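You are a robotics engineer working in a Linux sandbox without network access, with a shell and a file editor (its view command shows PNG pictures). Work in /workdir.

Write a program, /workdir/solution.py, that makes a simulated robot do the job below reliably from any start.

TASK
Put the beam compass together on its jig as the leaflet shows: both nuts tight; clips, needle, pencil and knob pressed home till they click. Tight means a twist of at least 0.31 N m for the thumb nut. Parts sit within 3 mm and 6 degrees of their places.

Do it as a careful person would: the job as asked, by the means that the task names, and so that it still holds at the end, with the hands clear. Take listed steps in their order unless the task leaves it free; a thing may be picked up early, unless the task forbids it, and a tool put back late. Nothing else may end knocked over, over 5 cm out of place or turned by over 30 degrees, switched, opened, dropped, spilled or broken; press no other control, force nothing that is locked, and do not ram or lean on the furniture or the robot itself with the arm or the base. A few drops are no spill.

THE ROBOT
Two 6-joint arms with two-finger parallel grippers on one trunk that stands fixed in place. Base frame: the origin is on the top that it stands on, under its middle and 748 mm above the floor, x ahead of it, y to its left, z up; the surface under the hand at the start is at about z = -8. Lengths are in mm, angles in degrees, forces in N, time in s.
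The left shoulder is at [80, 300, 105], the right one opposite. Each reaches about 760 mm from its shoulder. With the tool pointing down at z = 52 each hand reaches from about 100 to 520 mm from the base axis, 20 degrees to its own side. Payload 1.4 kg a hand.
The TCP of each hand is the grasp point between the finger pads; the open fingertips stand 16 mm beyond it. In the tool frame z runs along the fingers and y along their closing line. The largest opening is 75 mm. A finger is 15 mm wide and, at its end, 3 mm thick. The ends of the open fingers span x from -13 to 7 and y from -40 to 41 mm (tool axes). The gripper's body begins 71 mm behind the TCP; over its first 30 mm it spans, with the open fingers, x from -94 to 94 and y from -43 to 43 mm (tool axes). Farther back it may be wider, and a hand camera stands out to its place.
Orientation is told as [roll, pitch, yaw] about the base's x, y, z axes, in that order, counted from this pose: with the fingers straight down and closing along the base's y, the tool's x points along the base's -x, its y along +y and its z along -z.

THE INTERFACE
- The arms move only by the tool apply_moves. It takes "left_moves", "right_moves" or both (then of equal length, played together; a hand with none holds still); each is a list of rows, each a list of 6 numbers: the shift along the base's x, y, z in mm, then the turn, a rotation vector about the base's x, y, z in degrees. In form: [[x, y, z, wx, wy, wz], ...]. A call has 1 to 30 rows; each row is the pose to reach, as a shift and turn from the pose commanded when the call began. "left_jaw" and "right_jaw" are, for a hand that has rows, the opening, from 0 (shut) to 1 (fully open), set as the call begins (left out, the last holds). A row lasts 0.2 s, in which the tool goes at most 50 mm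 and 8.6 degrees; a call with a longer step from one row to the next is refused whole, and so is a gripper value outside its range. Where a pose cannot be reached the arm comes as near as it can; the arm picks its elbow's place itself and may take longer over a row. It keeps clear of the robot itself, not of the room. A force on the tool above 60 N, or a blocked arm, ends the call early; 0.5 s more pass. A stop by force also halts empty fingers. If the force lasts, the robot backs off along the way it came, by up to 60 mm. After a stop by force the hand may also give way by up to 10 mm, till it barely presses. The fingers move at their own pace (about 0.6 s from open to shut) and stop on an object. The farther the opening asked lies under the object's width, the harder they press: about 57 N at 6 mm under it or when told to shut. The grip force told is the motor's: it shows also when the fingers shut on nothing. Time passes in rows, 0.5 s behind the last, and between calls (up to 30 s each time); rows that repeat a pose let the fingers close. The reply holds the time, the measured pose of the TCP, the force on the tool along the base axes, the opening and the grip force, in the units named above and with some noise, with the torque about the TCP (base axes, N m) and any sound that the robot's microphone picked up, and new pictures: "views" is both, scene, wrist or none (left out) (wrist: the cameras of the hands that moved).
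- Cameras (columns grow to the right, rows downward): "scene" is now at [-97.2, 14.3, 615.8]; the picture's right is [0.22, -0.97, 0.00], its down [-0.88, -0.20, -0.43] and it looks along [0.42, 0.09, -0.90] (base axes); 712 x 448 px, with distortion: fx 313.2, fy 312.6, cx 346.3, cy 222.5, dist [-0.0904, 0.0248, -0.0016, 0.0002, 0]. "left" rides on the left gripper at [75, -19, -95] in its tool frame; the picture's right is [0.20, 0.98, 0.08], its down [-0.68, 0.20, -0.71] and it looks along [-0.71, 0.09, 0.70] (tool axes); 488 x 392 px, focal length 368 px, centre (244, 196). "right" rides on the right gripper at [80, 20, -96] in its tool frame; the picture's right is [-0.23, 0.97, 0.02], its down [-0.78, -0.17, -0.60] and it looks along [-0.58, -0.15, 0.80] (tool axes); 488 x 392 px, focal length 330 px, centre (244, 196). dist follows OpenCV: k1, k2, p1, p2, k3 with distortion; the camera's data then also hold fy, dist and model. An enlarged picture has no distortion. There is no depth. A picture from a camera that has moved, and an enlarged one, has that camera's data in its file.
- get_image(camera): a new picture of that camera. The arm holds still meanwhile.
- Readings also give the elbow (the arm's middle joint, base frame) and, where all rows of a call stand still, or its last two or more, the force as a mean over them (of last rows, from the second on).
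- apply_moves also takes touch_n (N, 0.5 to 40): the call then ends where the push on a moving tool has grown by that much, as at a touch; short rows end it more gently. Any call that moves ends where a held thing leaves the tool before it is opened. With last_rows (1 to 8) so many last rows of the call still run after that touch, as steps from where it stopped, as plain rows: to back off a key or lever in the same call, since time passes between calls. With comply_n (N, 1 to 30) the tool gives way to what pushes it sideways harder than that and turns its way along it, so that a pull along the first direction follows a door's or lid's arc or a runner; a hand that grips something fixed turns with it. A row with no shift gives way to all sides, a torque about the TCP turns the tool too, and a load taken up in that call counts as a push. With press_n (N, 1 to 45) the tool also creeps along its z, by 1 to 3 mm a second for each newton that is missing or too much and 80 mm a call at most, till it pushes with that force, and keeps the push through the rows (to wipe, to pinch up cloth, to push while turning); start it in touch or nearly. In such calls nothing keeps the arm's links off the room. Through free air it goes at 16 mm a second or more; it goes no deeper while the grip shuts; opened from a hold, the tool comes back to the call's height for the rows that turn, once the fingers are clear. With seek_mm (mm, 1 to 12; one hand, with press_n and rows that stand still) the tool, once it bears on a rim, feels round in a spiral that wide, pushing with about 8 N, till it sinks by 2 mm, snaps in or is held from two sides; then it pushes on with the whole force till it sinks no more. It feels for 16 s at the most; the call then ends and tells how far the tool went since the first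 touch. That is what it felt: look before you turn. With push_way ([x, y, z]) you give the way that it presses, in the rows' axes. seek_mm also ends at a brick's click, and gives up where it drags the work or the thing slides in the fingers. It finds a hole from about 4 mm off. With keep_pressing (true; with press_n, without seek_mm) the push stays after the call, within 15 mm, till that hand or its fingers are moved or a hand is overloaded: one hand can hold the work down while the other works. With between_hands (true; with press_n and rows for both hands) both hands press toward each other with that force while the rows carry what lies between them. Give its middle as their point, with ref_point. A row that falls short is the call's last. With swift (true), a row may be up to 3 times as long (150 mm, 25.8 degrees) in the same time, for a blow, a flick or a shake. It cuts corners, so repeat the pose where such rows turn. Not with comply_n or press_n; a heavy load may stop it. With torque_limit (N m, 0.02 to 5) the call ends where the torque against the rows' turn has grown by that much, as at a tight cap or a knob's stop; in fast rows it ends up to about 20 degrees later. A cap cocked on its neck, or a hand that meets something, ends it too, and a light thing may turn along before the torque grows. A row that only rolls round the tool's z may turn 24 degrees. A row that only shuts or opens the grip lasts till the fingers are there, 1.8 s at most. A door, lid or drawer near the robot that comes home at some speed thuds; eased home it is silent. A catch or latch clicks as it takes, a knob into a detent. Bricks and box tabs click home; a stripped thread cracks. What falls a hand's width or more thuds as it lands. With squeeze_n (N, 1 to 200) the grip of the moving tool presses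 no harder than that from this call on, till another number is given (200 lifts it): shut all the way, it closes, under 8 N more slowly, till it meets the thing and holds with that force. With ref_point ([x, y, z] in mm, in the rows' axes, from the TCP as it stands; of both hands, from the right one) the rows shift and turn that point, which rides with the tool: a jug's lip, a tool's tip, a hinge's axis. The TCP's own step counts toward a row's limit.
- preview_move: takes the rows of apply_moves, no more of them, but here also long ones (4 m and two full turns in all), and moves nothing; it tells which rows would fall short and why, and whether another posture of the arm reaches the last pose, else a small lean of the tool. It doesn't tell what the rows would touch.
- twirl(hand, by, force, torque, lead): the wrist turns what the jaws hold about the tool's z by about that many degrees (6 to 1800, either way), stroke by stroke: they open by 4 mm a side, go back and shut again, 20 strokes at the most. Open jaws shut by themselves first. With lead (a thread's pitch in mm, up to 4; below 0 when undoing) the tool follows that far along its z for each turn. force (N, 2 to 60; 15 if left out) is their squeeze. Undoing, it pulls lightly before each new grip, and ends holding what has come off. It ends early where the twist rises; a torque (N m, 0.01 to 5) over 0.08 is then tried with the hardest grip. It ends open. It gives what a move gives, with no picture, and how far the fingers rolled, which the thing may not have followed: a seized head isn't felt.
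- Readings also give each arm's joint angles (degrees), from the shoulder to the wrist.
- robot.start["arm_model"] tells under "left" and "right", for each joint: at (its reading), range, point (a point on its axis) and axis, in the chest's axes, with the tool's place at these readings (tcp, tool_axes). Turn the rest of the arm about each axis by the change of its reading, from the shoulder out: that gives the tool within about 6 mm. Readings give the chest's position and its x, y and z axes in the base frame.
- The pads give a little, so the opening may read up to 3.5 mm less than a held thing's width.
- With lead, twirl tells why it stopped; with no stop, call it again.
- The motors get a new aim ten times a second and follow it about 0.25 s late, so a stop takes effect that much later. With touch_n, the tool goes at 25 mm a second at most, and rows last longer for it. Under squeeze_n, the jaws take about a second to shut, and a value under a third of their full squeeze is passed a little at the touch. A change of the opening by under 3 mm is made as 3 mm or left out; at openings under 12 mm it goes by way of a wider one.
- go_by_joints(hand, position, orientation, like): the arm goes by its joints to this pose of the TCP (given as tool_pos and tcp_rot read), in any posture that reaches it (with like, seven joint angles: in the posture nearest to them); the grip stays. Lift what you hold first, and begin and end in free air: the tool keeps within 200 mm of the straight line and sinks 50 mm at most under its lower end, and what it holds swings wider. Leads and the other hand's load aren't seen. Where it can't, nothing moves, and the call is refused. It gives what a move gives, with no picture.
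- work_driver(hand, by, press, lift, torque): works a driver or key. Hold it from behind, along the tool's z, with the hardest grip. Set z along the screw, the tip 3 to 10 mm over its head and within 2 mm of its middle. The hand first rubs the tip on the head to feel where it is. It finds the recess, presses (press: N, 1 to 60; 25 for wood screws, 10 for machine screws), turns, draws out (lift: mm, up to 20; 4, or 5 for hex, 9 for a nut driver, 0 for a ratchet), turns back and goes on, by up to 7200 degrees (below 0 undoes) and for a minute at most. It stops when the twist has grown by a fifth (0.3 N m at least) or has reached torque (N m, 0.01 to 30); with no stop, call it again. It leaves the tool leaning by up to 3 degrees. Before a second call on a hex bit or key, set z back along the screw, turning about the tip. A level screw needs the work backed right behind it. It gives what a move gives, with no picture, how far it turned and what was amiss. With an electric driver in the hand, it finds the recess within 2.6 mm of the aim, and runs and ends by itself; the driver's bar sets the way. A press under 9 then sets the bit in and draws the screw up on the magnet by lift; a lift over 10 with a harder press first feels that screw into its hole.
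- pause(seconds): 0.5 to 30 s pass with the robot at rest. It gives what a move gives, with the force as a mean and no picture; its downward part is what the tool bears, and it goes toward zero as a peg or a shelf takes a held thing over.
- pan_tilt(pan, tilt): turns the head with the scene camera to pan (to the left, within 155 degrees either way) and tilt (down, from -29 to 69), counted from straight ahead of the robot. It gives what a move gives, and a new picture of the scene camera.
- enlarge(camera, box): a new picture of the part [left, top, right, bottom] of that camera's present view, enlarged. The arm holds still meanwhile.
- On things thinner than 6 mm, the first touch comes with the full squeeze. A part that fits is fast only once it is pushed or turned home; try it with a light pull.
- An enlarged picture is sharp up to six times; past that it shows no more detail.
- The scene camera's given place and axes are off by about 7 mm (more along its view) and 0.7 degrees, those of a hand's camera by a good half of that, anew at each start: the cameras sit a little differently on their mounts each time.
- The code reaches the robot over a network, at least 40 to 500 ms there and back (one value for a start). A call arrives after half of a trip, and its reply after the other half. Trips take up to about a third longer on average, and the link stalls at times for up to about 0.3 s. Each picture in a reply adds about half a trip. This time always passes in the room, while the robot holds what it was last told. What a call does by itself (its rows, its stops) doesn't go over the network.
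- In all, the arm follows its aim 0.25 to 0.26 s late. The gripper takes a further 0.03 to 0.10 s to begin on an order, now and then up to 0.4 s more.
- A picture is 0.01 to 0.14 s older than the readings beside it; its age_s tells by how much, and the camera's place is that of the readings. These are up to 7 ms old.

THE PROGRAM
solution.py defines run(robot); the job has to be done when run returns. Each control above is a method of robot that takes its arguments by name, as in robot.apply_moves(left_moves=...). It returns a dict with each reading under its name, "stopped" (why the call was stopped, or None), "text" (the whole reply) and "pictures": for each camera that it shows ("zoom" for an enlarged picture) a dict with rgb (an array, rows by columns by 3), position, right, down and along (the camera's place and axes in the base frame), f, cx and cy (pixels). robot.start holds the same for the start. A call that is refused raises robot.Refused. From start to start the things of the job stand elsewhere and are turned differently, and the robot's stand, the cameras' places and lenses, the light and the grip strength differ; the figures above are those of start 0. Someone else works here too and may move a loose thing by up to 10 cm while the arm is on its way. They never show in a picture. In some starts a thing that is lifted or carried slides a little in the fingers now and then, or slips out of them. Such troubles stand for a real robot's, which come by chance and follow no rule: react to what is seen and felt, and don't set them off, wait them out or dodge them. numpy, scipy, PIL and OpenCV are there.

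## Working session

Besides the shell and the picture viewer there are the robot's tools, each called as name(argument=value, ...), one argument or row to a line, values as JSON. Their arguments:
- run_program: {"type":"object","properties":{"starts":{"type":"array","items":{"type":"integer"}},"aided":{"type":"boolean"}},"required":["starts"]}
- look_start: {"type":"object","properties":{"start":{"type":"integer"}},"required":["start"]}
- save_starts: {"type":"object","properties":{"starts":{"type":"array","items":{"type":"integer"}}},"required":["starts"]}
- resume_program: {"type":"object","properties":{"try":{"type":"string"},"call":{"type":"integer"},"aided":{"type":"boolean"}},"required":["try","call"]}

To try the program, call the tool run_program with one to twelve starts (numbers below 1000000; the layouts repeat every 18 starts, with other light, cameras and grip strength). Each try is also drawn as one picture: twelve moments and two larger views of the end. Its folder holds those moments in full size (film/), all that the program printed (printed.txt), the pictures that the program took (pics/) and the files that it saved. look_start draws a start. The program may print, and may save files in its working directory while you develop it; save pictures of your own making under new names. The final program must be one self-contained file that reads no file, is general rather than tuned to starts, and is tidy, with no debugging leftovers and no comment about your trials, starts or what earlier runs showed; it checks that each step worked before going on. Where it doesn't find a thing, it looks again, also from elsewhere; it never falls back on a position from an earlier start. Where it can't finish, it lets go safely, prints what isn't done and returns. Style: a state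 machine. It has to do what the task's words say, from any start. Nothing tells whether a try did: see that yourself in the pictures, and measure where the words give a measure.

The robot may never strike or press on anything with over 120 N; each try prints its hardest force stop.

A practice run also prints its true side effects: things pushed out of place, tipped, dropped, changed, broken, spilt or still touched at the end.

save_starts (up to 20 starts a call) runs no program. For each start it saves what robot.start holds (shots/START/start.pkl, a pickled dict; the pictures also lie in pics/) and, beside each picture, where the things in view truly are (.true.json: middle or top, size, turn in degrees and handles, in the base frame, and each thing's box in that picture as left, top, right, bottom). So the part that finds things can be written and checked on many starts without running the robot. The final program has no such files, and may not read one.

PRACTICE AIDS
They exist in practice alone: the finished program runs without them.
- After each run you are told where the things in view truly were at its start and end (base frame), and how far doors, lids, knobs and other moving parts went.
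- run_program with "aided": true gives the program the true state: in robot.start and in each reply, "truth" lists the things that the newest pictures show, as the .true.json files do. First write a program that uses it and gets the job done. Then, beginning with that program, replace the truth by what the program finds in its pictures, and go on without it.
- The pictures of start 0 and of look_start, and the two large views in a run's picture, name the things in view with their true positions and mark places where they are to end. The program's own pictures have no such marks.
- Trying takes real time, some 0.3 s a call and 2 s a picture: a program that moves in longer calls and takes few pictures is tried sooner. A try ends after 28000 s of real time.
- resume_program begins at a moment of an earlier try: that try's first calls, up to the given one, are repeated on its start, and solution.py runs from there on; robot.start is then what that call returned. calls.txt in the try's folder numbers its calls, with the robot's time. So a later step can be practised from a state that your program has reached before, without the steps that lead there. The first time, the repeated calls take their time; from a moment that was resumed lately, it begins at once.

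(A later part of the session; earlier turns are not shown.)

```bash
cd /workdir && ls && ls bak | tail -5 && df -h . && wc -l src/* && cat src/k_job.py
```

```text
__pycache__
bak
dev
exp
pics
runs
shots
solution.py
src
start0
tmp
tools
src_042
src_046
src_047
src_049
src_052
Filesystem      Size  Used Avail Use% Mounted on
/dev/vda        252G   18G   65G  21% /
   144 src/a_geometry.py
   129 src/b_shapes.py
   222 src/c_parts.py
   271 src/d_vision.py
   246 src/e_belief.py
   350 src/f_eyes.py
   368 src/g_arms.py
   291 src/h_planner.py
   182 src/i_assembly.py
   369 src/j_hands.py
   439 src/k_job.py
  3011 total


# --------------------------------------------------------------------------- the state machine

MOST_SETBACKS = 10
AWKWARD_COST, SLIDING_COST = 35, 9
CLIP_HOLD_COST = 15
PRESSING_ROOM = Shape([box(45, 100, (80, 300), "paper")], spacing=100)
KIT = {"jig": JIG, "leaflet": LEAFLET, "beam board": BEAM_BOARD, "needle head": NEEDLE_HEAD, "pencil head": PENCIL_HEAD,
       "pencil": PENCIL, "needle": NEEDLE, "pad 1": PAD, "pad 2": PAD, "nut 1": NUT, "nut 2": NUT,
       "clip 1": CLIP, "clip 2": CLIP, "knob": KNOB, "beam": BEAM, "head board": HEAD_BOARD}
BOARD_SEATS = {BEAM: [(48, 0, 17.3)], NEEDLE: HOLDER_SEATS, PENCIL: HOLDER_SEATS}


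class State(Enum):
    """Each state's value names the method of Job that does its work and returns the next state."""
    CLEAR_VIEW = "clear_view"
    CHOOSE_STEP = "choose_step"
    SURVEY = "survey"
    CALIBRATE = "calibrate"
    LOCATE = "locate"
    APPROACH = "approach"
    PLAN = "plan"
    TAKE = "take"
    CARRY = "carry"
    SET_DOWN = "set_down"
    HAND_OVER = "hand_over"
    PUT_BACK = "put_back"
    INSERT = "insert"
    STOW = "stow"
    SLIDE = "slide"
    PLACE = "place"
    SCREW = "screw"
    BRACE = "brace"
    PRESS = "press"
    VERIFY = "verify"
    END_STEP = "end_step"
    STAND_UP = "stand_up"
    RECOVER = "recover"
    INSPECT = "inspect"
    REPORT = "report"
    DONE = None


@dataclass
class Attempt:
    """What has happened so far in the present step."""
    setbacks: list = field(default_factory=list)
    refuted: list = field(default_factory=list)
    shunned: list = field(default_factory=list)
    stops: int = 0
    origin: np.ndarray = None
    second_chance: bool = False


class Job:
    def __init__(self, robot):
        self.link = Link(robot)
        self.things = {name: Thing(name, kind) for name, kind in KIT.items()}
        self.jig = self.things["jig"]
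        self.belief = Belief(list(self.things.values()))
        self.eyes = Eyes(self.link, self.belief)
        self.finder = Finder(self.eyes, self.jig)
        self.room = Room(self.belief, self.eyes, self.jig)
        self.assembly = Assembly(self.things, self.belief, self.eyes)
        self.hands = {name: Hand(Arm(name, self.link, self.belief, self.room), self.eyes, self.assembly)
                      for name in HANDS}
        self.state, self.todo, self.uncalibrated = State.CLEAR_VIEW, list(STEPS), list(HANDS)
        self.hand, self.move, self.attempt = self.hands["left"], None, Attempt()
        self.upright, self.helping_steps = True, []

    @property
    def step(self):
        return (self.todo or STEPS[-1:])[0]

    @property
    def part(self):
        return self.things[self.step.part]

    def other(self, hand):
        return self.hands[HANDS[hand.name == "left"]]

    def run(self):
        while self.state is not State.DONE:
            try:
                self.state = getattr(self, self.state.value)()
            except Trouble as trouble:
                print(f"{self.state.name}: {trouble}")
                self.attempt.setbacks.append(trouble)
                self.state = State.RECOVER if len(self.attempt.setbacks) <= MOST_SETBACKS + 3 else State.REPORT

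    def hands_near(self, point):
        return sorted(self.hands.values(), key=lambda hand: length(ARM_FOOT[hand.name] - point))

    def park_hands(self):
        for hand in self.hands.values():
            hand.park()

    def reachable(self, name, tool):
        other = self.other(self.hands[name])
        if not other.arm.held():
            other.park()
        return self.hands[name].arm.reaches(tool)

    def seek(self, thing, camera="scene", cells=None, likely=()):
        """Searches for a thing: on its seats on the beam board, then outward from where it was last known."""
        board = self.things["beam board"]
        seats = BOARD_SEATS.get(thing.kind, []) if board.located else []
        likely = [*likely, *(self.belief.pose(board) @ frame(np.array(seat) * self.belief.scale, Z * 90) for seat in seats)]
        cells = cells or cells_near(thing.hint)[:9 if thing.kind.grips and len(self.attempt.setbacks) < 2 else None]
        return self.finder.find(camera, thing, cells, likely, self.attempt.refuted)

    def seek_by_hand(self, thing, likely=()):
        """Searches with the hands' cameras, which see behind what stands in the scene camera's way."""
        for cell in [thing.hint * (1, 1, 0), *cells_near(thing.hint)[:6]]:
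            for hand in self.hands_near(cell):
                self.other(hand).park()
                self.finder.tiles.clear()
                if hand.view(cell, 330) and self.seek(thing, hand.name, [cell], likely):
                    return True
        return False

    def confirm_from_afar(self, spot, pose):
        for hand in self.hands_near(spot):
            self.other(hand).park()
            in_view = any(hand.view(spot, distance) for distance in (220, 275, 330, 400))
            if in_view and self.finder.confirm(hand.name, self.part, pose):
                self.hand = hand
                return True
        return False

    def adopt(self, move):
        if move is None:
            raise Unreachable(self.part)
        self.move, self.hand = move, self.hands[move.hand]

    def next_move(self, leeway, giver=None):
        planner = Planner(self.room, self.part, self.step.lift, self.attempt.shunned)
        if self.step.fastening == "slide":
            return planner.sliding_move(self.assembly.seat(self.step), self.reachable)
        return planner.first_move(self.assembly.seat(self.step), self.step.fastening == "screw", leeway,
                                  self.attempt.stops, self.reachable, giver)

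    def put_first(self, step):
        self.todo, self.attempt = [step, *self.todo], Attempt()
        self.helping_steps.append(step)

    def make_room(self, cost, leeway):
        """Has the beam board slid away until the pins' turn, if that makes an awkward part easier to take. True if so."""
        assembly, first_pin = self.assembly, np.argmax([step.taper for step in self.todo])
        slides = assembly.slides(self.part) if cost > AWKWARD_COST and first_pin else []
        if not slides or any(step.fastening == "slide" for step in self.helping_steps):
            return False
        with self.belief.shifted([assembly.board, *assembly.riders(assembly.board)], assembly.way(slides[0])):
            move = self.next_move(leeway)
        if move is None or move.cost > cost - SLIDING_COST:
            return False
        self.todo.insert(first_pin, slides[1])
        self.put_first(slides[0])
        return True

    def pushing_move(self, arm, thing, neighbours):
        """A good grip for pushing a seated thing down, by choice one in which the robot allows a hard push."""
        moves = Planner(self.room, thing, 0, self.attempt.shunned).pushing_grips(arm.hand, neighbours)
        return next((move for force, extra in ((36, 3), (26, 12)) for move in moves if move.cost < moves[0].cost + extra
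                     and arm.can_push(self.belief.pose(thing) @ move.tool, move.standoff, force)), moves[0])

    def clear_view(self):
        for hand in self.hands.values():
            hand.arm.relax()
            hand.arm.follow([hand.arm.raised(hand.arm.joints, 150), PARKED[hand.name]], 30)
        return State.CHOOSE_STEP

    def choose_step(self):
        if len(self.attempt.setbacks) > MOST_SETBACKS:
            self.park_hands()
            return State.REPORT
        if not self.jig.located:
            return State.SURVEY
        if self.uncalibrated:
            return State.CALIBRATE
        if not self.upright:
            return State.STAND_UP
        if self.step not in STEPS and len(self.attempt.setbacks) + self.attempt.stops > 2 * (self.step.fastening == "slide"):
            return State.END_STEP
        for step in self.assembly.precautions():
            if self.step in STEPS and not self.step.taper and all(step.part != each.part for each in self.helping_steps):
                self.put_first(step)
        return State.LOCATE if self.todo else State.INSPECT

    def survey(self):
        """Finds the jig and everything around it."""
        self.park_hands()
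        self.finder.tiles.clear()
        self.eyes.turn_head(self.jig.hint)
        self.eyes.balance("scene")
        if not (self.seek(self.jig) or self.seek_by_hand(self.jig)):
            raise Trouble("the jig was not found")
        leaflet = self.things["leaflet"]
        behind = self.belief.pose(self.jig) @ LEAFLET.resting(LEAFLET.rests[0][0], 0, 275 * Y, 1)
        self.belief.put(leaflet, behind, spread((40, 40, 3), (0.5, 0.5, 5)))
        self.eyes.look("scene", [leaflet], border=40)
        for thing in self.things.values():
            if not thing.located:
                side = -1 if re.search("head|pad|nut", thing.name) else 1
                thing.hint = carry(self.belief.pose(self.jig), 250 * side * X)
                (self.finder.trace_board if thing.name == "head board" else self.seek)(thing)
        return State.CHOOSE_STEP

    def calibrate(self):
        self.park_hands()
        self.hands[self.uncalibrated[0]].calibrate()
        self.uncalibrated.pop(0)
        return State.CHOOSE_STEP

    def locate(self):
        """Makes sure of the jig's place and the part's, and after a setback of the boards' too."""
        boards = [thing for thing in self.belief.located() if thing.kind.fittings and self.attempt.setbacks]
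        in_place = [self.assembly.follow_board(board) for board in boards]
        for thing in (self.jig, self.part):
            if thing.located and self.eyes.look("scene", [thing], border=30) == [False]:
                self.belief.lose(thing)
        if not (self.jig.located and all(in_place)):
            return State.SURVEY
        if not self.part.located:
            self.park_hands()
            self.finder.tiles.clear()
            likely = [self.assembly.seat(self.step) @ frame(Z * self.step.rest)] if self.attempt.origin is not None else []
            if not (self.seek(self.part, likely=likely) or self.seek_by_hand(self.part, likely)):
                self.attempt.refuted.clear()
                raise Trouble(f"the {self.part.name} was not found")
        return State.APPROACH

    def approach(self):
        """Takes a close look at the part, which a former try may have left on its seat."""
        move, spot = self.next_move(leeway=15), self.eyes.corners(self.part).mean(axis=0)
        pose = self.belief.pose(self.part)
        if move:
            self.adopt(move)
            self.hand.approach(self.part, move)
        if not (move and self.hand.sees(self.part) and self.finder.confirm(self.hand.name, self.part, pose)
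                or self.confirm_from_afar(spot, pose)):
            self.belief.lose(self.part)
            self.attempt.refuted.append(spot)
            raise Trouble(f"the {self.part.name} is not where it was")
        if self.assembly.entered(self.step) and self.step.fastening in ("press", "stow"):
            return State.VERIFY if self.step.fastening == "press" else State.END_STEP
        if self.assembly.seated(self.step) and self.step.fastening == "place":
            return State.VERIFY
        self.finder.settle(self.part)
        return State.PLAN

    def plan(self):
        leeway, held = min(2 + len(self.attempt.setbacks), 6), self.part.carrier in HANDS
        move = self.next_move(leeway)
        if not held and self.make_room(move.cost if move else np.inf, leeway):
            return State.CHOOSE_STEP
        self.adopt(move)
        if held:
            return State.CARRY
        return State.END_STEP if self.step.fastening == "stow" and self.move.ending != "insert" else State.TAKE

    def take(self):
        self.hand.grip(self.part, self.move)
        if self.step.fastening == "slide" or self.step.fastening == "screw" and self.assembly.entered(self.step):
            return State(self.step.fastening)
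        tool = self.hand.arm.pose
        self.attempt.origin = moved(tool, (self.belief.pose(self.part) - tool)[:3, 3] * (1, 1, 0))
        self.attempt.second_chance = True
        self.hand.lift(self.part, self.step.lift)
        return State.PLAN

    def carry(self):
        self.hand.hover(moved(self.move.target, Z * self.step.lift) @ inverse(self.part.pose), 25)
        self.hand.inspect_grip(self.part)
        if self.part.kind is CLIP and self.move.ending == "insert" and self.eyes.misses("scene", self.part):
            raise Missing(self.part)
        return State(self.move.ending)

    def set_down(self):
        self.hand.set_down(self.part, self.move)
        self.attempt.stops += 1
        if self.attempt.stops > 3:
            raise Trouble(f"the {self.step.part} was set down too often")
        return State.CHOOSE_STEP

    def hand_over(self):
        giver = self.hand
        self.attempt.stops += 1
        self.adopt(self.next_move(leeway=0.1, giver=giver.name))
        self.hand.grip(self.part, self.move)
        if not self.hand.holds():
            raise Trouble(f"the {self.hand.name} hand missed the {self.step.part}")
        giver.let_go(self.part, 50, self.hand.name)
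        self.hand.lift(self.part, 10)
        return State.PLAN

    def put_back(self):
        """Brings the part back to its spot, with the tool as high and as turned as when it took it."""
        pose = self.attempt.origin @ self.part.pose
        self.move.target = self.move.place = moved(pose, (self.attempt.origin - pose)[:3, 3] * (1, 1, 0))
        self.hand.hover(moved(self.move.target, Z * self.step.lift) @ inverse(self.part.pose), 25)
        return State.SET_DOWN

    def insert(self):
        """After a setback the other hand's camera watches too, and the hand feels around for longer."""
        self.link.clicked, helper = False, self.other(self.hand)
        if self.attempt.setbacks and helper.view(self.assembly.nose(self.step), 240):
            self.hand.insert(self.step, [helper.name], (0, 2 * Y, -2 * Y, X, -X, 3 * Y, -3 * Y, Z, -Z))
            helper.park()
        else:
            self.hand.insert(self.step, [], (0, 0, Y, -Y))
        return State.PLACE if self.step.fastening == "press" else State(self.step.fastening)

    def stow(self):
        self.hand.lower(self.step)
        self.hand.let_go(self.part, self.move.standoff, None)
        if self.eyes.misses(self.hand.name, self.part):
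            raise Missing(self.part)
        return State.END_STEP

    def slide(self):
        shift = self.hand.drag(self.part, self.assembly.way(self.step), self.move.standoff)
        self.end_step()
        return State.CHOOSE_STEP if self.assembly.follow_board(self.assembly.board, shift) else State.SURVEY

    def place(self):
        self.hand.lower(self.step)
        self.hand.let_go(self.part, self.move.standoff, self.jig)
        return State.VERIFY

    def screw(self):
        self.hand.screw(self.step)
        return State.VERIFY

    def brace(self):
        """The far hand takes hold of the beam or, where that is out of easy reach, of the clip on its own side."""
        presser, holds = self.hands[self.step.presser], {}
        presser.park()
        self.upright = False
        kept_free = PRESSING_ROOM, self.assembly.seat(self.step) @ frame(Z * self.part.kind.grips[0].point[2]), 1
        clips = [step.part for step in STEPS if step.base == "beam" and step.presser != presser.name and step not in self.todo]
        for name in ("beam", *clips):
            with contextlib.suppress(Trouble):
                holds[name] = self.pushing_move(self.other(presser).arm, self.things[name], [kept_free])
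        if not holds:
            raise Trouble("no hand can hold the beam")
        name = min(holds, key=lambda each: holds[each].cost + CLIP_HOLD_COST * (each in clips))
        self.adopt(holds[name])
        self.hand.grip(self.things[name], self.move)
        return State.PRESS

    def press(self):
        helper = self.hand
        neighbours = [(shape, pose, 1) for shape, pose in self.eyes.body(helper.name)]
        self.adopt(self.pushing_move(self.other(helper).arm, self.part, neighbours))
        self.hand.grip(self.part, self.move)
        self.hand.press(self.step, helper)
        self.hand.let_go(self.part, self.move.standoff, self.jig)
        helper.let_go(self.things["beam"], 25, self.jig)
        if not self.link.clicked:
            raise Trouble(f"the {self.step.part} did not click")
        return State.VERIFY

    def verify(self):
        """A pressed part is home once it has clicked; any other has to be seen on its seat."""
        step = self.step
        pressed = step.fastening == "press" and self.link.clicked
        unpressed = step.fastening == "press" and not pressed
        self.assembly.unsettle()
        for height in (step.rest * unpressed, self.assembly.height(step)):
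            self.assembly.expect(step, height)
            if self.assembly.watch(step, self.hand.name, "scene") is not False or pressed:
                break
        else:
            raise Missing(self.part)
        if not (pressed or (self.assembly.entered if unpressed else self.assembly.seated)(step)):
            raise Trouble(f"the {step.part} does not sit well")
        return State.BRACE if unpressed else State.END_STEP

    def end_step(self):
        self.todo.pop(0)
        self.attempt, self.link.clicked = Attempt(), False
        return State.CHOOSE_STEP

    def stand_up(self):
        """With its points in front the compass tips easily. Where it has, a hand stands it up again."""
        self.park_hands()
        self.upright = not self.assembly.tipped()
        if not self.upright:
            self.attempt.setbacks.append(Trouble("the compass has tipped"))
            for step in (each for each in STEPS if each not in self.todo):
                self.assembly.expect(step)
            beam, hand = self.things["beam"], HANDS[len(self.attempt.setbacks) % 2]
            self.adopt(Planner(self.room, beam).pushing_grips(hand, spares=(32, 24))[0])
            self.hand.stand_up(beam, self.move)
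        return State.CHOOSE_STEP

    def recover(self):
        """Frees the hands from the work, and goes on from what is still in them."""
        trouble = self.attempt.setbacks[-1]
        self.upright &= self.step.fastening != "press"
        if len(self.attempt.setbacks) > 1 or not isinstance(trouble, Missing):
            self.attempt.shunned.append((self.hand.name, self.hand.arm.joints))
        for hand in [each for each in (self.hand, self.other(self.hand)) if not each.withdraw(self.step.lift)]:
            if not hand.withdraw(self.step.lift):
                raise Trouble(f"the {hand.name} hand does not come free")
        if self.part.located and self.part.carrier in HANDS:
            self.hand = self.hands[self.part.carrier]
            hopeful = self.step.taper or self.attempt.second_chance and not isinstance(trouble, Missing)
            self.attempt.second_chance = False
            return State.PLAN if hopeful and len(self.attempt.setbacks) <= MOST_SETBACKS else State.PUT_BACK
        if isinstance(trouble, Missing) and trouble.thing is self.part and self.part.located:
            if isinstance(trouble, Unreachable):
                self.attempt.refuted.append(self.eyes.corners(self.part).mean(axis=0))
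            self.belief.lose(self.part)
        return State.CHOOSE_STEP

    def inspect(self):
        """Looks the finished compass over, with each hand's camera in turn."""
        verdicts = {step.part: set() for step in STEPS}
        for hand in self.hands.values():
            self.other(hand).park()
            for step in STEPS * hand.view(self.assembly.seat(STEPS[2])[:3, 3], 300):
                self.assembly.expect(step)
                verdicts[step.part].add(self.assembly.watch(step, hand.name) and self.assembly.seated(step, 2))
                self.assembly.expect(step)
        self.park_hands()
        self.todo = [step for step in STEPS if verdicts[step.part] - {None} == {False}]
        return State.REPORT

    def report(self):
        undone = [step.part for step in self.todo if step in STEPS]
        print("Not done: " + ", ".join(undone) if undone else "The compass is assembled.")
        return State.DONE


def run(robot):
    Job(robot).run()
```

```bash
cd /workdir && cat src/j_hands.py
```

```text
# --------------------------------------------------------------------------- handling

TIGHT_TORQUE = 0.7  # N m as read, which includes the wrist's friction
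SEATED_TORQUE = 0.2
FULL_SQUEEZE, LIGHT_SQUEEZE = 200, 20
MOST_DRAG_LAG = 36


def tolerance(axes, shifts, turns):
    return np.kron(np.eye(2), axes[:3, :3]) @ np.sqrt(spread(shifts, turns))


class Hand:
    """What one arm can do, guided by its camera."""

    def __init__(self, arm, eyes, assembly):
        self.arm, self.eyes, self.assembly = arm, eyes, assembly
        self.name, self.link, self.belief, self.room = arm.hand, arm.link, arm.belief, arm.room

    @property
    def parked(self):
        return np.abs(self.arm.joints - PARKED[self.name]).max() < 5

    def park(self):
        if not self.parked:
            self.arm.travel(PARKED[self.name])

    def withdraw(self, lift):
        """Ends every push, and lifts what the hand carries or else lets go and parks. False where that fails."""
        arm = self.arm
        try:
            arm.relax()
            if arm.held() and self.holds():
                arm.slide(moved(arm.pose, Z * lift), 6)
                return True
            for thing in arm.held():
                self.belief.lose(thing)
            if not self.parked:
                arm.set_jaw(arm.opening + 11 * self.holds())
                arm.slide(arm.pose @ frame(-Z * 30), 6)
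                with contextlib.suppress(Trouble):
                    self.hover(arm.pose, 80)
                self.park()
        except Trouble:
            return False
        return True

    def hover(self, tool, height, opening=None):
        """Goes to a place over a tool pose, higher than asked if there is no room."""
        joints = self.belief.joints_to_reach(self.name, tool)[0]
        places = [self.arm.raised(joints, height + more) for more in (0, 25, 50, 80)]
        self.arm.travel(places[np.minimum(self.arm.gaps(places, opening), 4).argmax()], opening)

    def sees(self, thing):
        middle = self.eyes.corners(thing).mean(axis=0)
        return self.room.sight(self.name, self.arm.joints, middle, self.room.obstacles(self.name, [thing]))[0] > 6

    def viewpoints(self, point, distance):
        """Joint angles, well clear of everything, at which the camera sees a point from that distance."""
        turns = [rotation(Z * yaw) @ rotation((roll, pitch, 0)) @ FINGERS_DOWN
                 for yaw in range(-180, 180, 20) for pitch in (-20, 0, 20, 40, 55) for roll in (-25, 0, 25)]
        ahead = carry(self.eyes.mount[self.name], unit((0, -0.15, 1)) * distance)
        tools = np.array([frame(point - turn @ ahead, turn) for turn in turns])
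        joints, margins = self.belief.joints_to_reach(self.name, tools)
        joints = thinned(joints[(margins > 8) & (np.abs(joints[:, 0]) < 75)], 60)
        if len(joints):
            probes = self.room.hand_probes(self.name, WIDEST_OPENING)
            joints = joints[self.room.gaps(self.name, joints, probes, self.room.obstacles(self.name), 46) > 45]
        return joints

    def view(self, point, distance):
        """Turns the camera to a point, if the arm can, and by choice along a free line of sight."""
        views = self.viewpoints(point, distance)
        if len(views):
            free = self.room.sight(self.name, views, point, self.room.obstacles(self.name))
            self.arm.travel(views[(np.linalg.norm(views - PARKED[self.name], axis=1) - 10 * free).argmin()], WIDEST_OPENING)
        return len(views) > 0

    def calibrate(self):
        """Shows the jig to the camera in postures that differ as much as may be."""
        arm, jig = self.arm, self.assembly.jig
        self.belief.forget(self.name, "foot", "joints", "sag", "play", "camera")
        views = np.vstack([self.viewpoints(carry(self.belief.pose(jig), 50 * Z), distance) for distance in (280, 380)])
        seen, verdicts = [arm.joints], []
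        for count in range(min(7, len(views))):
            apart = np.linalg.norm(views[:, None] - np.array(seen), axis=2).min(axis=1)
            seen.append(views[apart.argmax() if count else apart.argmin()])
            arm.travel(seen[-1], 40 if count == 0 else WIDEST_OPENING)
            if count == 0:
                self.eyes.balance(self.name)
                self.eyes.look_at_fingers(self.name)
                arm.set_jaw(WIDEST_OPENING)
            for _ in range(1 + (count < 2)):
                self.belief.doubt_errors(self.name, 0.25 * (count < 3))
                verdicts += self.eyes.look(self.name, [jig], border=40)
        if verdicts[-5:].count(False) > 1:
            raise Trouble(f"the {self.name} camera does not see the jig as it should")

    def aim(self, look, miss, allowed, tries, farthest=np.inf):
        """Looks and corrects by turns until the miss, a step and the point that it is about, is small enough.

        It leaves off where the hand is held up, rather than push on. Gives the last miss as a share of what is allowed."""
        last, futile = np.zeros(3), 0
        for count in range(tries + 1):
            look()
            step, point = miss()
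            share = np.abs(np.linalg.solve(allowed, step)).max()
            last, futile = step[:3], (futile + 1) * (step[:3] @ last > 0.75 * last @ last > 4)
            if share < 1 or count == tries or futile > 2 or length(last) > farthest:
                return share
            self.arm.correct(step, point, allowed)

    def aim_tips(self, look, goal, shifts, turns, worst=2.5, farthest=np.inf):
        def miss():
            tips = self.arm.pose @ frame(Z * FINGERTIP)
            return step_between(tips, goal() @ frame(Z * FINGERTIP)), tips[:3, 3]

        if self.aim(look, miss, tolerance(self.arm.pose, shifts, turns), 7, farthest) > worst:
            raise Trouble(f"the {self.name} hand does not get into place")

    def holds(self):
        return self.arm.opening > 2 and self.link.reading[f"{self.name}_gripper_force"] > 8

    def square(self, thing):
        """Supposes that the jaws have turned a thing flat against themselves, as surely as their opening fits that."""
        grip = max(thing.kind.grips, key=lambda each: abs(thing.pose[1, :3] @ each.axis))
        pinch, across = frame(np.array(grip.point) * self.belief.scale), thing.pose[:3, :3] @ grip.axis
        misfit = max(abs(self.arm.opening + 0.8 - grip.width * self.belief.scale) - 0.6, 0)
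        doubt = spread((1, 0.4, 1), (0.4, 1.5, 0.4)) + min(misfit, 1) * spread(1.5, 10)
        pose = moved(thing.pose @ pinch, turn=turn_onto(across, Y * across[1]) * (misfit < 3))
        self.belief.put(thing, moved(pose, -Y * pose[1, 3]) @ inverse(pinch), doubt, self.name)

    def inspect_grip(self, thing):
        """Sees how the thing sits in the fingers, where it may have slid."""
        for shift, turn, least, passing in ((1, 1.5, SEEN, (True, None)), (4, 12, GONE, (True,))):
            self.belief.stir(thing, shift, turn)
            if self.holds() and self.eyes.look(self.name, [thing], least=least)[0] in passing:
                return
        raise Missing(thing)

    def look_around(self, thing):
        """Looks at a thing's neighbours, and gives those that are missing."""
        corners = self.eyes.corners(thing)
        around = [other for other in self.belief.located() if other is not thing and other.kind.shape.clearance(
            carry(inverse(self.belief.pose(other)), corners)).min() < 80]
        for other in around:
            if other.carrier is None and other.kind is not JIG:
                self.belief.stir(other, 1.5, 0.3)
        verdicts = around and self.eyes.look(self.name, around, corners, 90)
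        return [other for other, verdict in zip(around, verdicts) if verdict is False]

    def approach(self, thing, move):
        """Hovers over a thing and looks at what lies around it."""
        self.arm.relax()
        self.hover(self.belief.pose(thing) @ move.tool @ frame(-Z * move.standoff), 45, max(move.opening, 50))
        for other in self.look_around(thing):
            if other.kind.fittings and self.eyes.misses("scene", other):
                raise Missing(other)

    def jaw_room(self, tool, move):
        """How far the fingers, shutting at a tool pose, keep from what stands on the boards."""
        fittings = [(board.kind.fittings, self.belief.pose(board), self.belief.size(board))
                    for board in self.belief.located() if board.kind.fittings]
        probes = np.vstack(self.room.hand_probes(self.name, np.linspace(move.width, move.opening, 5)))
        joints = self.belief.joints_to_reach(self.name, tool)[0]
        return self.room.gaps(self.name, joints, probes[probes[:, 2] < 12], fittings, 5)[0]

    def grip(self, thing, move):
        """Shuts the jaws on a thing. As it is seen better, the hand follows it but keeps its own planned lean."""
        planned = self.belief.pose(thing) @ move.tool

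        def goal(back):
            tips = self.belief.pose(thing) @ move.tool @ frame(Z * FINGERTIP)
            tips = moved(planned, (tips - planned)[:3, 3], np.clip(turn_onto(planned[:3, 1], tips[:3, 1]), -5, 5))
            return tips @ frame(-Z * (FINGERTIP + back))

        def look():
            if self.eyes.misses(self.name, thing):
                raise Missing(thing)
            if self.belief.joints_to_reach(self.name, goal(0))[1] < 0:
                raise Trouble(f"the {self.name} hand cannot take the {thing.name} that way")

        if length(step_between(self.arm.pose, goal(move.standoff)) - 45 * np.eye(6)[2]) > 20:
            self.approach(thing, move)
            look()
        self.arm.slide(goal(move.standoff), 8, opening=move.opening)
        self.aim_tips(look, lambda: goal(move.standoff), (2, (move.opening - move.width) / 8, 2), 1.5)
        self.arm.slide(goal(0), 4)
        self.aim_tips(look, lambda: goal(0), (1.2, 1.5, 1), 1.5, worst=4 if thing.carrier else 6.5, farthest=9)
        if self.jaw_room(self.arm.pose, move) < min(self.jaw_room(goal(0), move), 0) - 3:
            raise Trouble(f"the {self.name} hand would catch more than the {thing.name}")
        self.arm.set_jaw(0, squeeze_n=FULL_SQUEEZE)
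        askew = np.ptp(self.eyes.corners(thing) @ self.arm.pose[:3, 1]) * (thing.kind.stubby and thing.kind.flat)
        if self.arm.opening > max(move.width + 3.5, askew):
            raise Trouble(f"the {self.name} hand has caught more than the {thing.name}")

    def lift(self, thing, height):
        self.belief.hand_over(thing, self.name)
        if thing.kind.flat:
            self.square(thing)
        self.arm.slide(moved(self.arm.pose, Z * height), 6)
        self.inspect_grip(thing)

    def let_go(self, thing, standoff, carrier):
        self.arm.set_jaw(self.arm.opening + 11)
        self.belief.hand_over(thing, carrier)
        self.arm.slide(self.arm.pose @ frame(-Z * standoff), 6)

    def drag(self, pin, shift, standoff):
        """Leads a pin, which stays in its holder, bit by bit along a shift or until it is held up. Gives the shift made."""
        start, made, lead = self.arm.pose, np.zeros(3), 0
        while length(made) < length(shift) - 1 and lead < length(made) + MOST_DRAG_LAG:
            self.arm.slide(moved(start, 4 * Z + lead * unit(shift)), 3, free=False)
            made, lead = (self.arm.pose - start)[:3, 3] * (1, 1, 0), lead + 6
        self.arm.push(self.arm.motors, np.zeros(3))
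        self.let_go(pin, standoff, None)
        return made

    def set_down(self, thing, move):
        def goal(height):
            return moved(move.target, Z * height) @ inverse(thing.pose)

        self.look_around(thing)
        self.arm.slide(goal(6), 6)
        self.aim_tips(lambda: self.look_around(thing), lambda: goal(5), (3, 3, 2.5), 2, worst=5, farthest=12)
        spot = self.belief.pose(thing)[:3, 3]
        self.arm.dip(spot, spot[2] - move.target[2, 3] + 1.5)
        self.let_go(thing, move.standoff, None)
        self.belief.put(thing, moved(move.place, (self.belief.pose(thing) - move.target)[:3, 3]), spread(3, 5))
        self.eyes.look(self.name, [thing])

    def insert(self, step, witnesses, ways):
        """Aims the held part just over its seat's mouth, a little aside in each of these ways, and dips it until it sinks."""
        arm, assembly = self.arm, self.assembly
        top, entry = (step.depth - step.taper) * self.belief.scale, np.clip(step.entry, 3, 7)
        entered = top - min(0.35 * step.entry, 4.5)

        def look():
            if assembly.watch(step, self.name, *witnesses) is False:
                self.inspect_grip(assembly.things[step.part])

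        def aim_at(height, aside, ease):
            def miss():
                nose, away = assembly.nose(step), np.r_[aside[:2], height, 0, 0, aside[2]] - assembly.offset(step)
                return np.kron(np.eye(2), assembly.seat(step)[:3, :3]) @ away - 4 * arm.lowering(nose), nose

            assembly.watch(step, "scene")
            allowed = ease * tolerance(assembly.seat(step), (*step.play[:2], 1), step.play[2:])
            allowed[:, 2] = 2 * arm.lowering(assembly.nose(step))
            if self.aim(look, miss, allowed, 14) > 1 and length(miss()[0][:3]) > 3.5:
                raise Trouble(f"the {step.part} does not get over its seat")

        assembly.watch(step, self.name, "scene")
        arm.slide(assembly.tool_for(step, top + step.taper + 6), 5)
        if step.taper:
            aim_at(top + step.taper, np.zeros(3), 2)
            arm.slide(assembly.tool_for(step, top + 6), 4)
        for way in ways:
            aim_at(top, 1.3 * np.multiply(way, (*step.play[:2], min(step.play[4], 1.5))), 1)
            for beyond in (1, 3):
                arm.dip(assembly.nose(step), assembly.height(step) - top + entry + beyond)
                assembly.unsettle()
                self.belief.stir(assembly.things[step.part], 0.3, 0.5)
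                look()
                if assembly.height(step) < entered:
                    return
            arm.dip(assembly.nose(step), -4.5)
        raise Trouble(f"the {step.part} does not enter")

    def lower(self, step):
        """Lets the entered part down as far as it goes without force. Where it sticks, the hand leans on it and stirs."""
        def sink(height, stirring=0):
            goal = self.assembly.tool_for(step, height)
            self.arm.slide(goal, 4, free=False)
            if stirring > 2:
                self.arm.circle(goal, stirring)
            self.belief.stir(self.assembly.things[step.part], 0.5, 0.5)
            self.assembly.unsettle()
            self.assembly.watch(step, self.name)

        if self.assembly.height(step) < step.rest + 1.2:
            return
        for beyond in (-1, 3, 6, 8, 10):
            sink(step.rest - beyond, 0.6 * beyond)
            slack = max(3.5, beyond * step.entry / 20 * (step.fastening != "place"))
            if self.assembly.height(step) < step.rest + (1.8 if step.base == "beam" and beyond < 8 else slack):
                return
        raise Trouble(f"the {step.part} sticks on its way down")

    def ring(self, step, height, grip):
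        """Joint angles, clockwise, along the longest turn that the hand can make with this grip on the nut."""
        nut = self.assembly.seat(step) @ frame(Z * height)
        poses = np.array([nut @ frame(turn=Z * yaw) @ grip for yaw in range(360, -360, -3)])
        joints, margins = self.belief.joints_to_reach(self.name, poses)
        return max((run[1:] for run in np.split(joints, np.flatnonzero(margins < 2))), key=len)

    def wind(self, step, grip):
        """Turns the held nut as far as the wrist goes. True once it is tight."""
        def ahead():
            ring = self.ring(step, max(self.assembly.height(step) - 1.5, -0.3), grip)
            return ring[ring[:, 5] < self.arm.joints[5] - 2]

        with contextlib.suppress(Stopped):
            while len(ahead()) > 2 and self.link.moment(self.name)[2] < SEATED_TORQUE:
                self.arm.follow(ahead()[:40], 33, free=False, squeeze_n=LIGHT_SQUEEZE, torque_limit=SEATED_TORQUE)
        for joints in ahead()[:15]:
            self.arm.play([joints] * 2, squeeze_n=FULL_SQUEEZE)
            if self.link.moment(self.name)[2] > TIGHT_TORQUE:
                self.arm.set_jaw(0)
                return True
        return False

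    def screw(self, step):
        """Screws the nut down, stroke by stroke, until it is tight on its seat."""
        arm, assembly = self.arm, self.assembly
        grip = inverse(nearest_twin(NUT, self.belief.pose(assembly.things[step.part]), frame(), self.belief.scale)) @ arm.pose
        regrips = [frame(3.5 * Z, rotation(-Y * lean) @ FINGERS_DOWN) @ frame(-Z * FINGERTIP) for lean in range(0, 25, 4)]
        regrip = max(regrips, key=lambda each: min(len(self.ring(step, step.depth + 4, each)), 60))
        for _ in range(40):
            height, start = assembly.height(step), arm.joints[5]
            assembly.expect(step, height)
            tight, grip = self.wind(step, grip), regrip
            assembly.unsettle()
            assembly.expect(step, max(height - (start - arm.joints[5]) / 240, 0))
            arm.set_jaw(56)
            if assembly.watch(step, self.name) is False:
                raise Missing(assembly.things[step.part])
            if tight and assembly.height(step) < 1.5:
                arm.slide(moved(arm.pose, Z * 22), 6)
                return
            ring = self.ring(step, assembly.height(step) + 1, grip)
            arm.follow(np.vstack([ring[ring[:, 5] > arm.joints[5]][::-1], ring[0]]), 45)
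            goal = moved(self.belief.frames(self.name, ring[0])[6], -Z)
            self.aim_tips(lambda: assembly.watch(step, self.name), lambda: goal, (1.2, 2, 1.2), (2, 2, 10))
            arm.set_jaw(0, squeeze_n=LIGHT_SQUEEZE)
            arm.set_jaw(0)
        raise Trouble(f"the {step.part} does not get tight")

    def stand_up(self, beam, move):
        """Shuts the jaws where the beam belongs, which draws a tipped compass upright, and presses it onto the jig."""
        def goal(back):
            return self.belief.pose(beam) @ move.tool @ frame(-Z * back)

        self.hover(goal(move.standoff), 45, move.opening)
        for back in (move.standoff, 0):
            self.arm.slide(goal(back), 5)
            self.aim_tips(lambda: self.eyes.look(self.name, [self.assembly.jig]), lambda: goal(back), 1.5, 1.5, worst=4)
        self.arm.set_jaw(0, squeeze_n=FULL_SQUEEZE)
        for force in (10, 0):
            self.arm.push(self.arm.motors, -force * Z)
        self.let_go(beam, move.standoff, self.assembly.jig)

    def press(self, step, helper):
        """Pushes the gripped part down ever harder until it clicks, while the helper keeps the beam from tipping."""
        across, up = self.belief.pose(self.assembly.jig)[:3, 1:3].T
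        along, start, braced = np.cross(across, up), self.arm.pose, helper.arm.motors
        wrist = helper.arm.windup(braced)[:, 3:]
        for force in range(6, 49, 3):
            brace = 0.3 * force * across * (step.base != "beam") - (10 + 0.5 * force) * up
            easing = -(along @ wrist) @ (brace @ wrist) / length(along @ wrist) ** 2
            helper.arm.push(braced, brace + along * np.clip(easing, -10, 10))
            joints = self.belief.joints_to_reach(self.name, moved(start, Z * (self.arm.pose - start)[2, 3]))[0]
            self.arm.push(joints, -force * up)
            if self.link.clicked:
                break
        for arm in (self.arm, helper.arm):
            arm.push(arm.motors, np.zeros(3))
```

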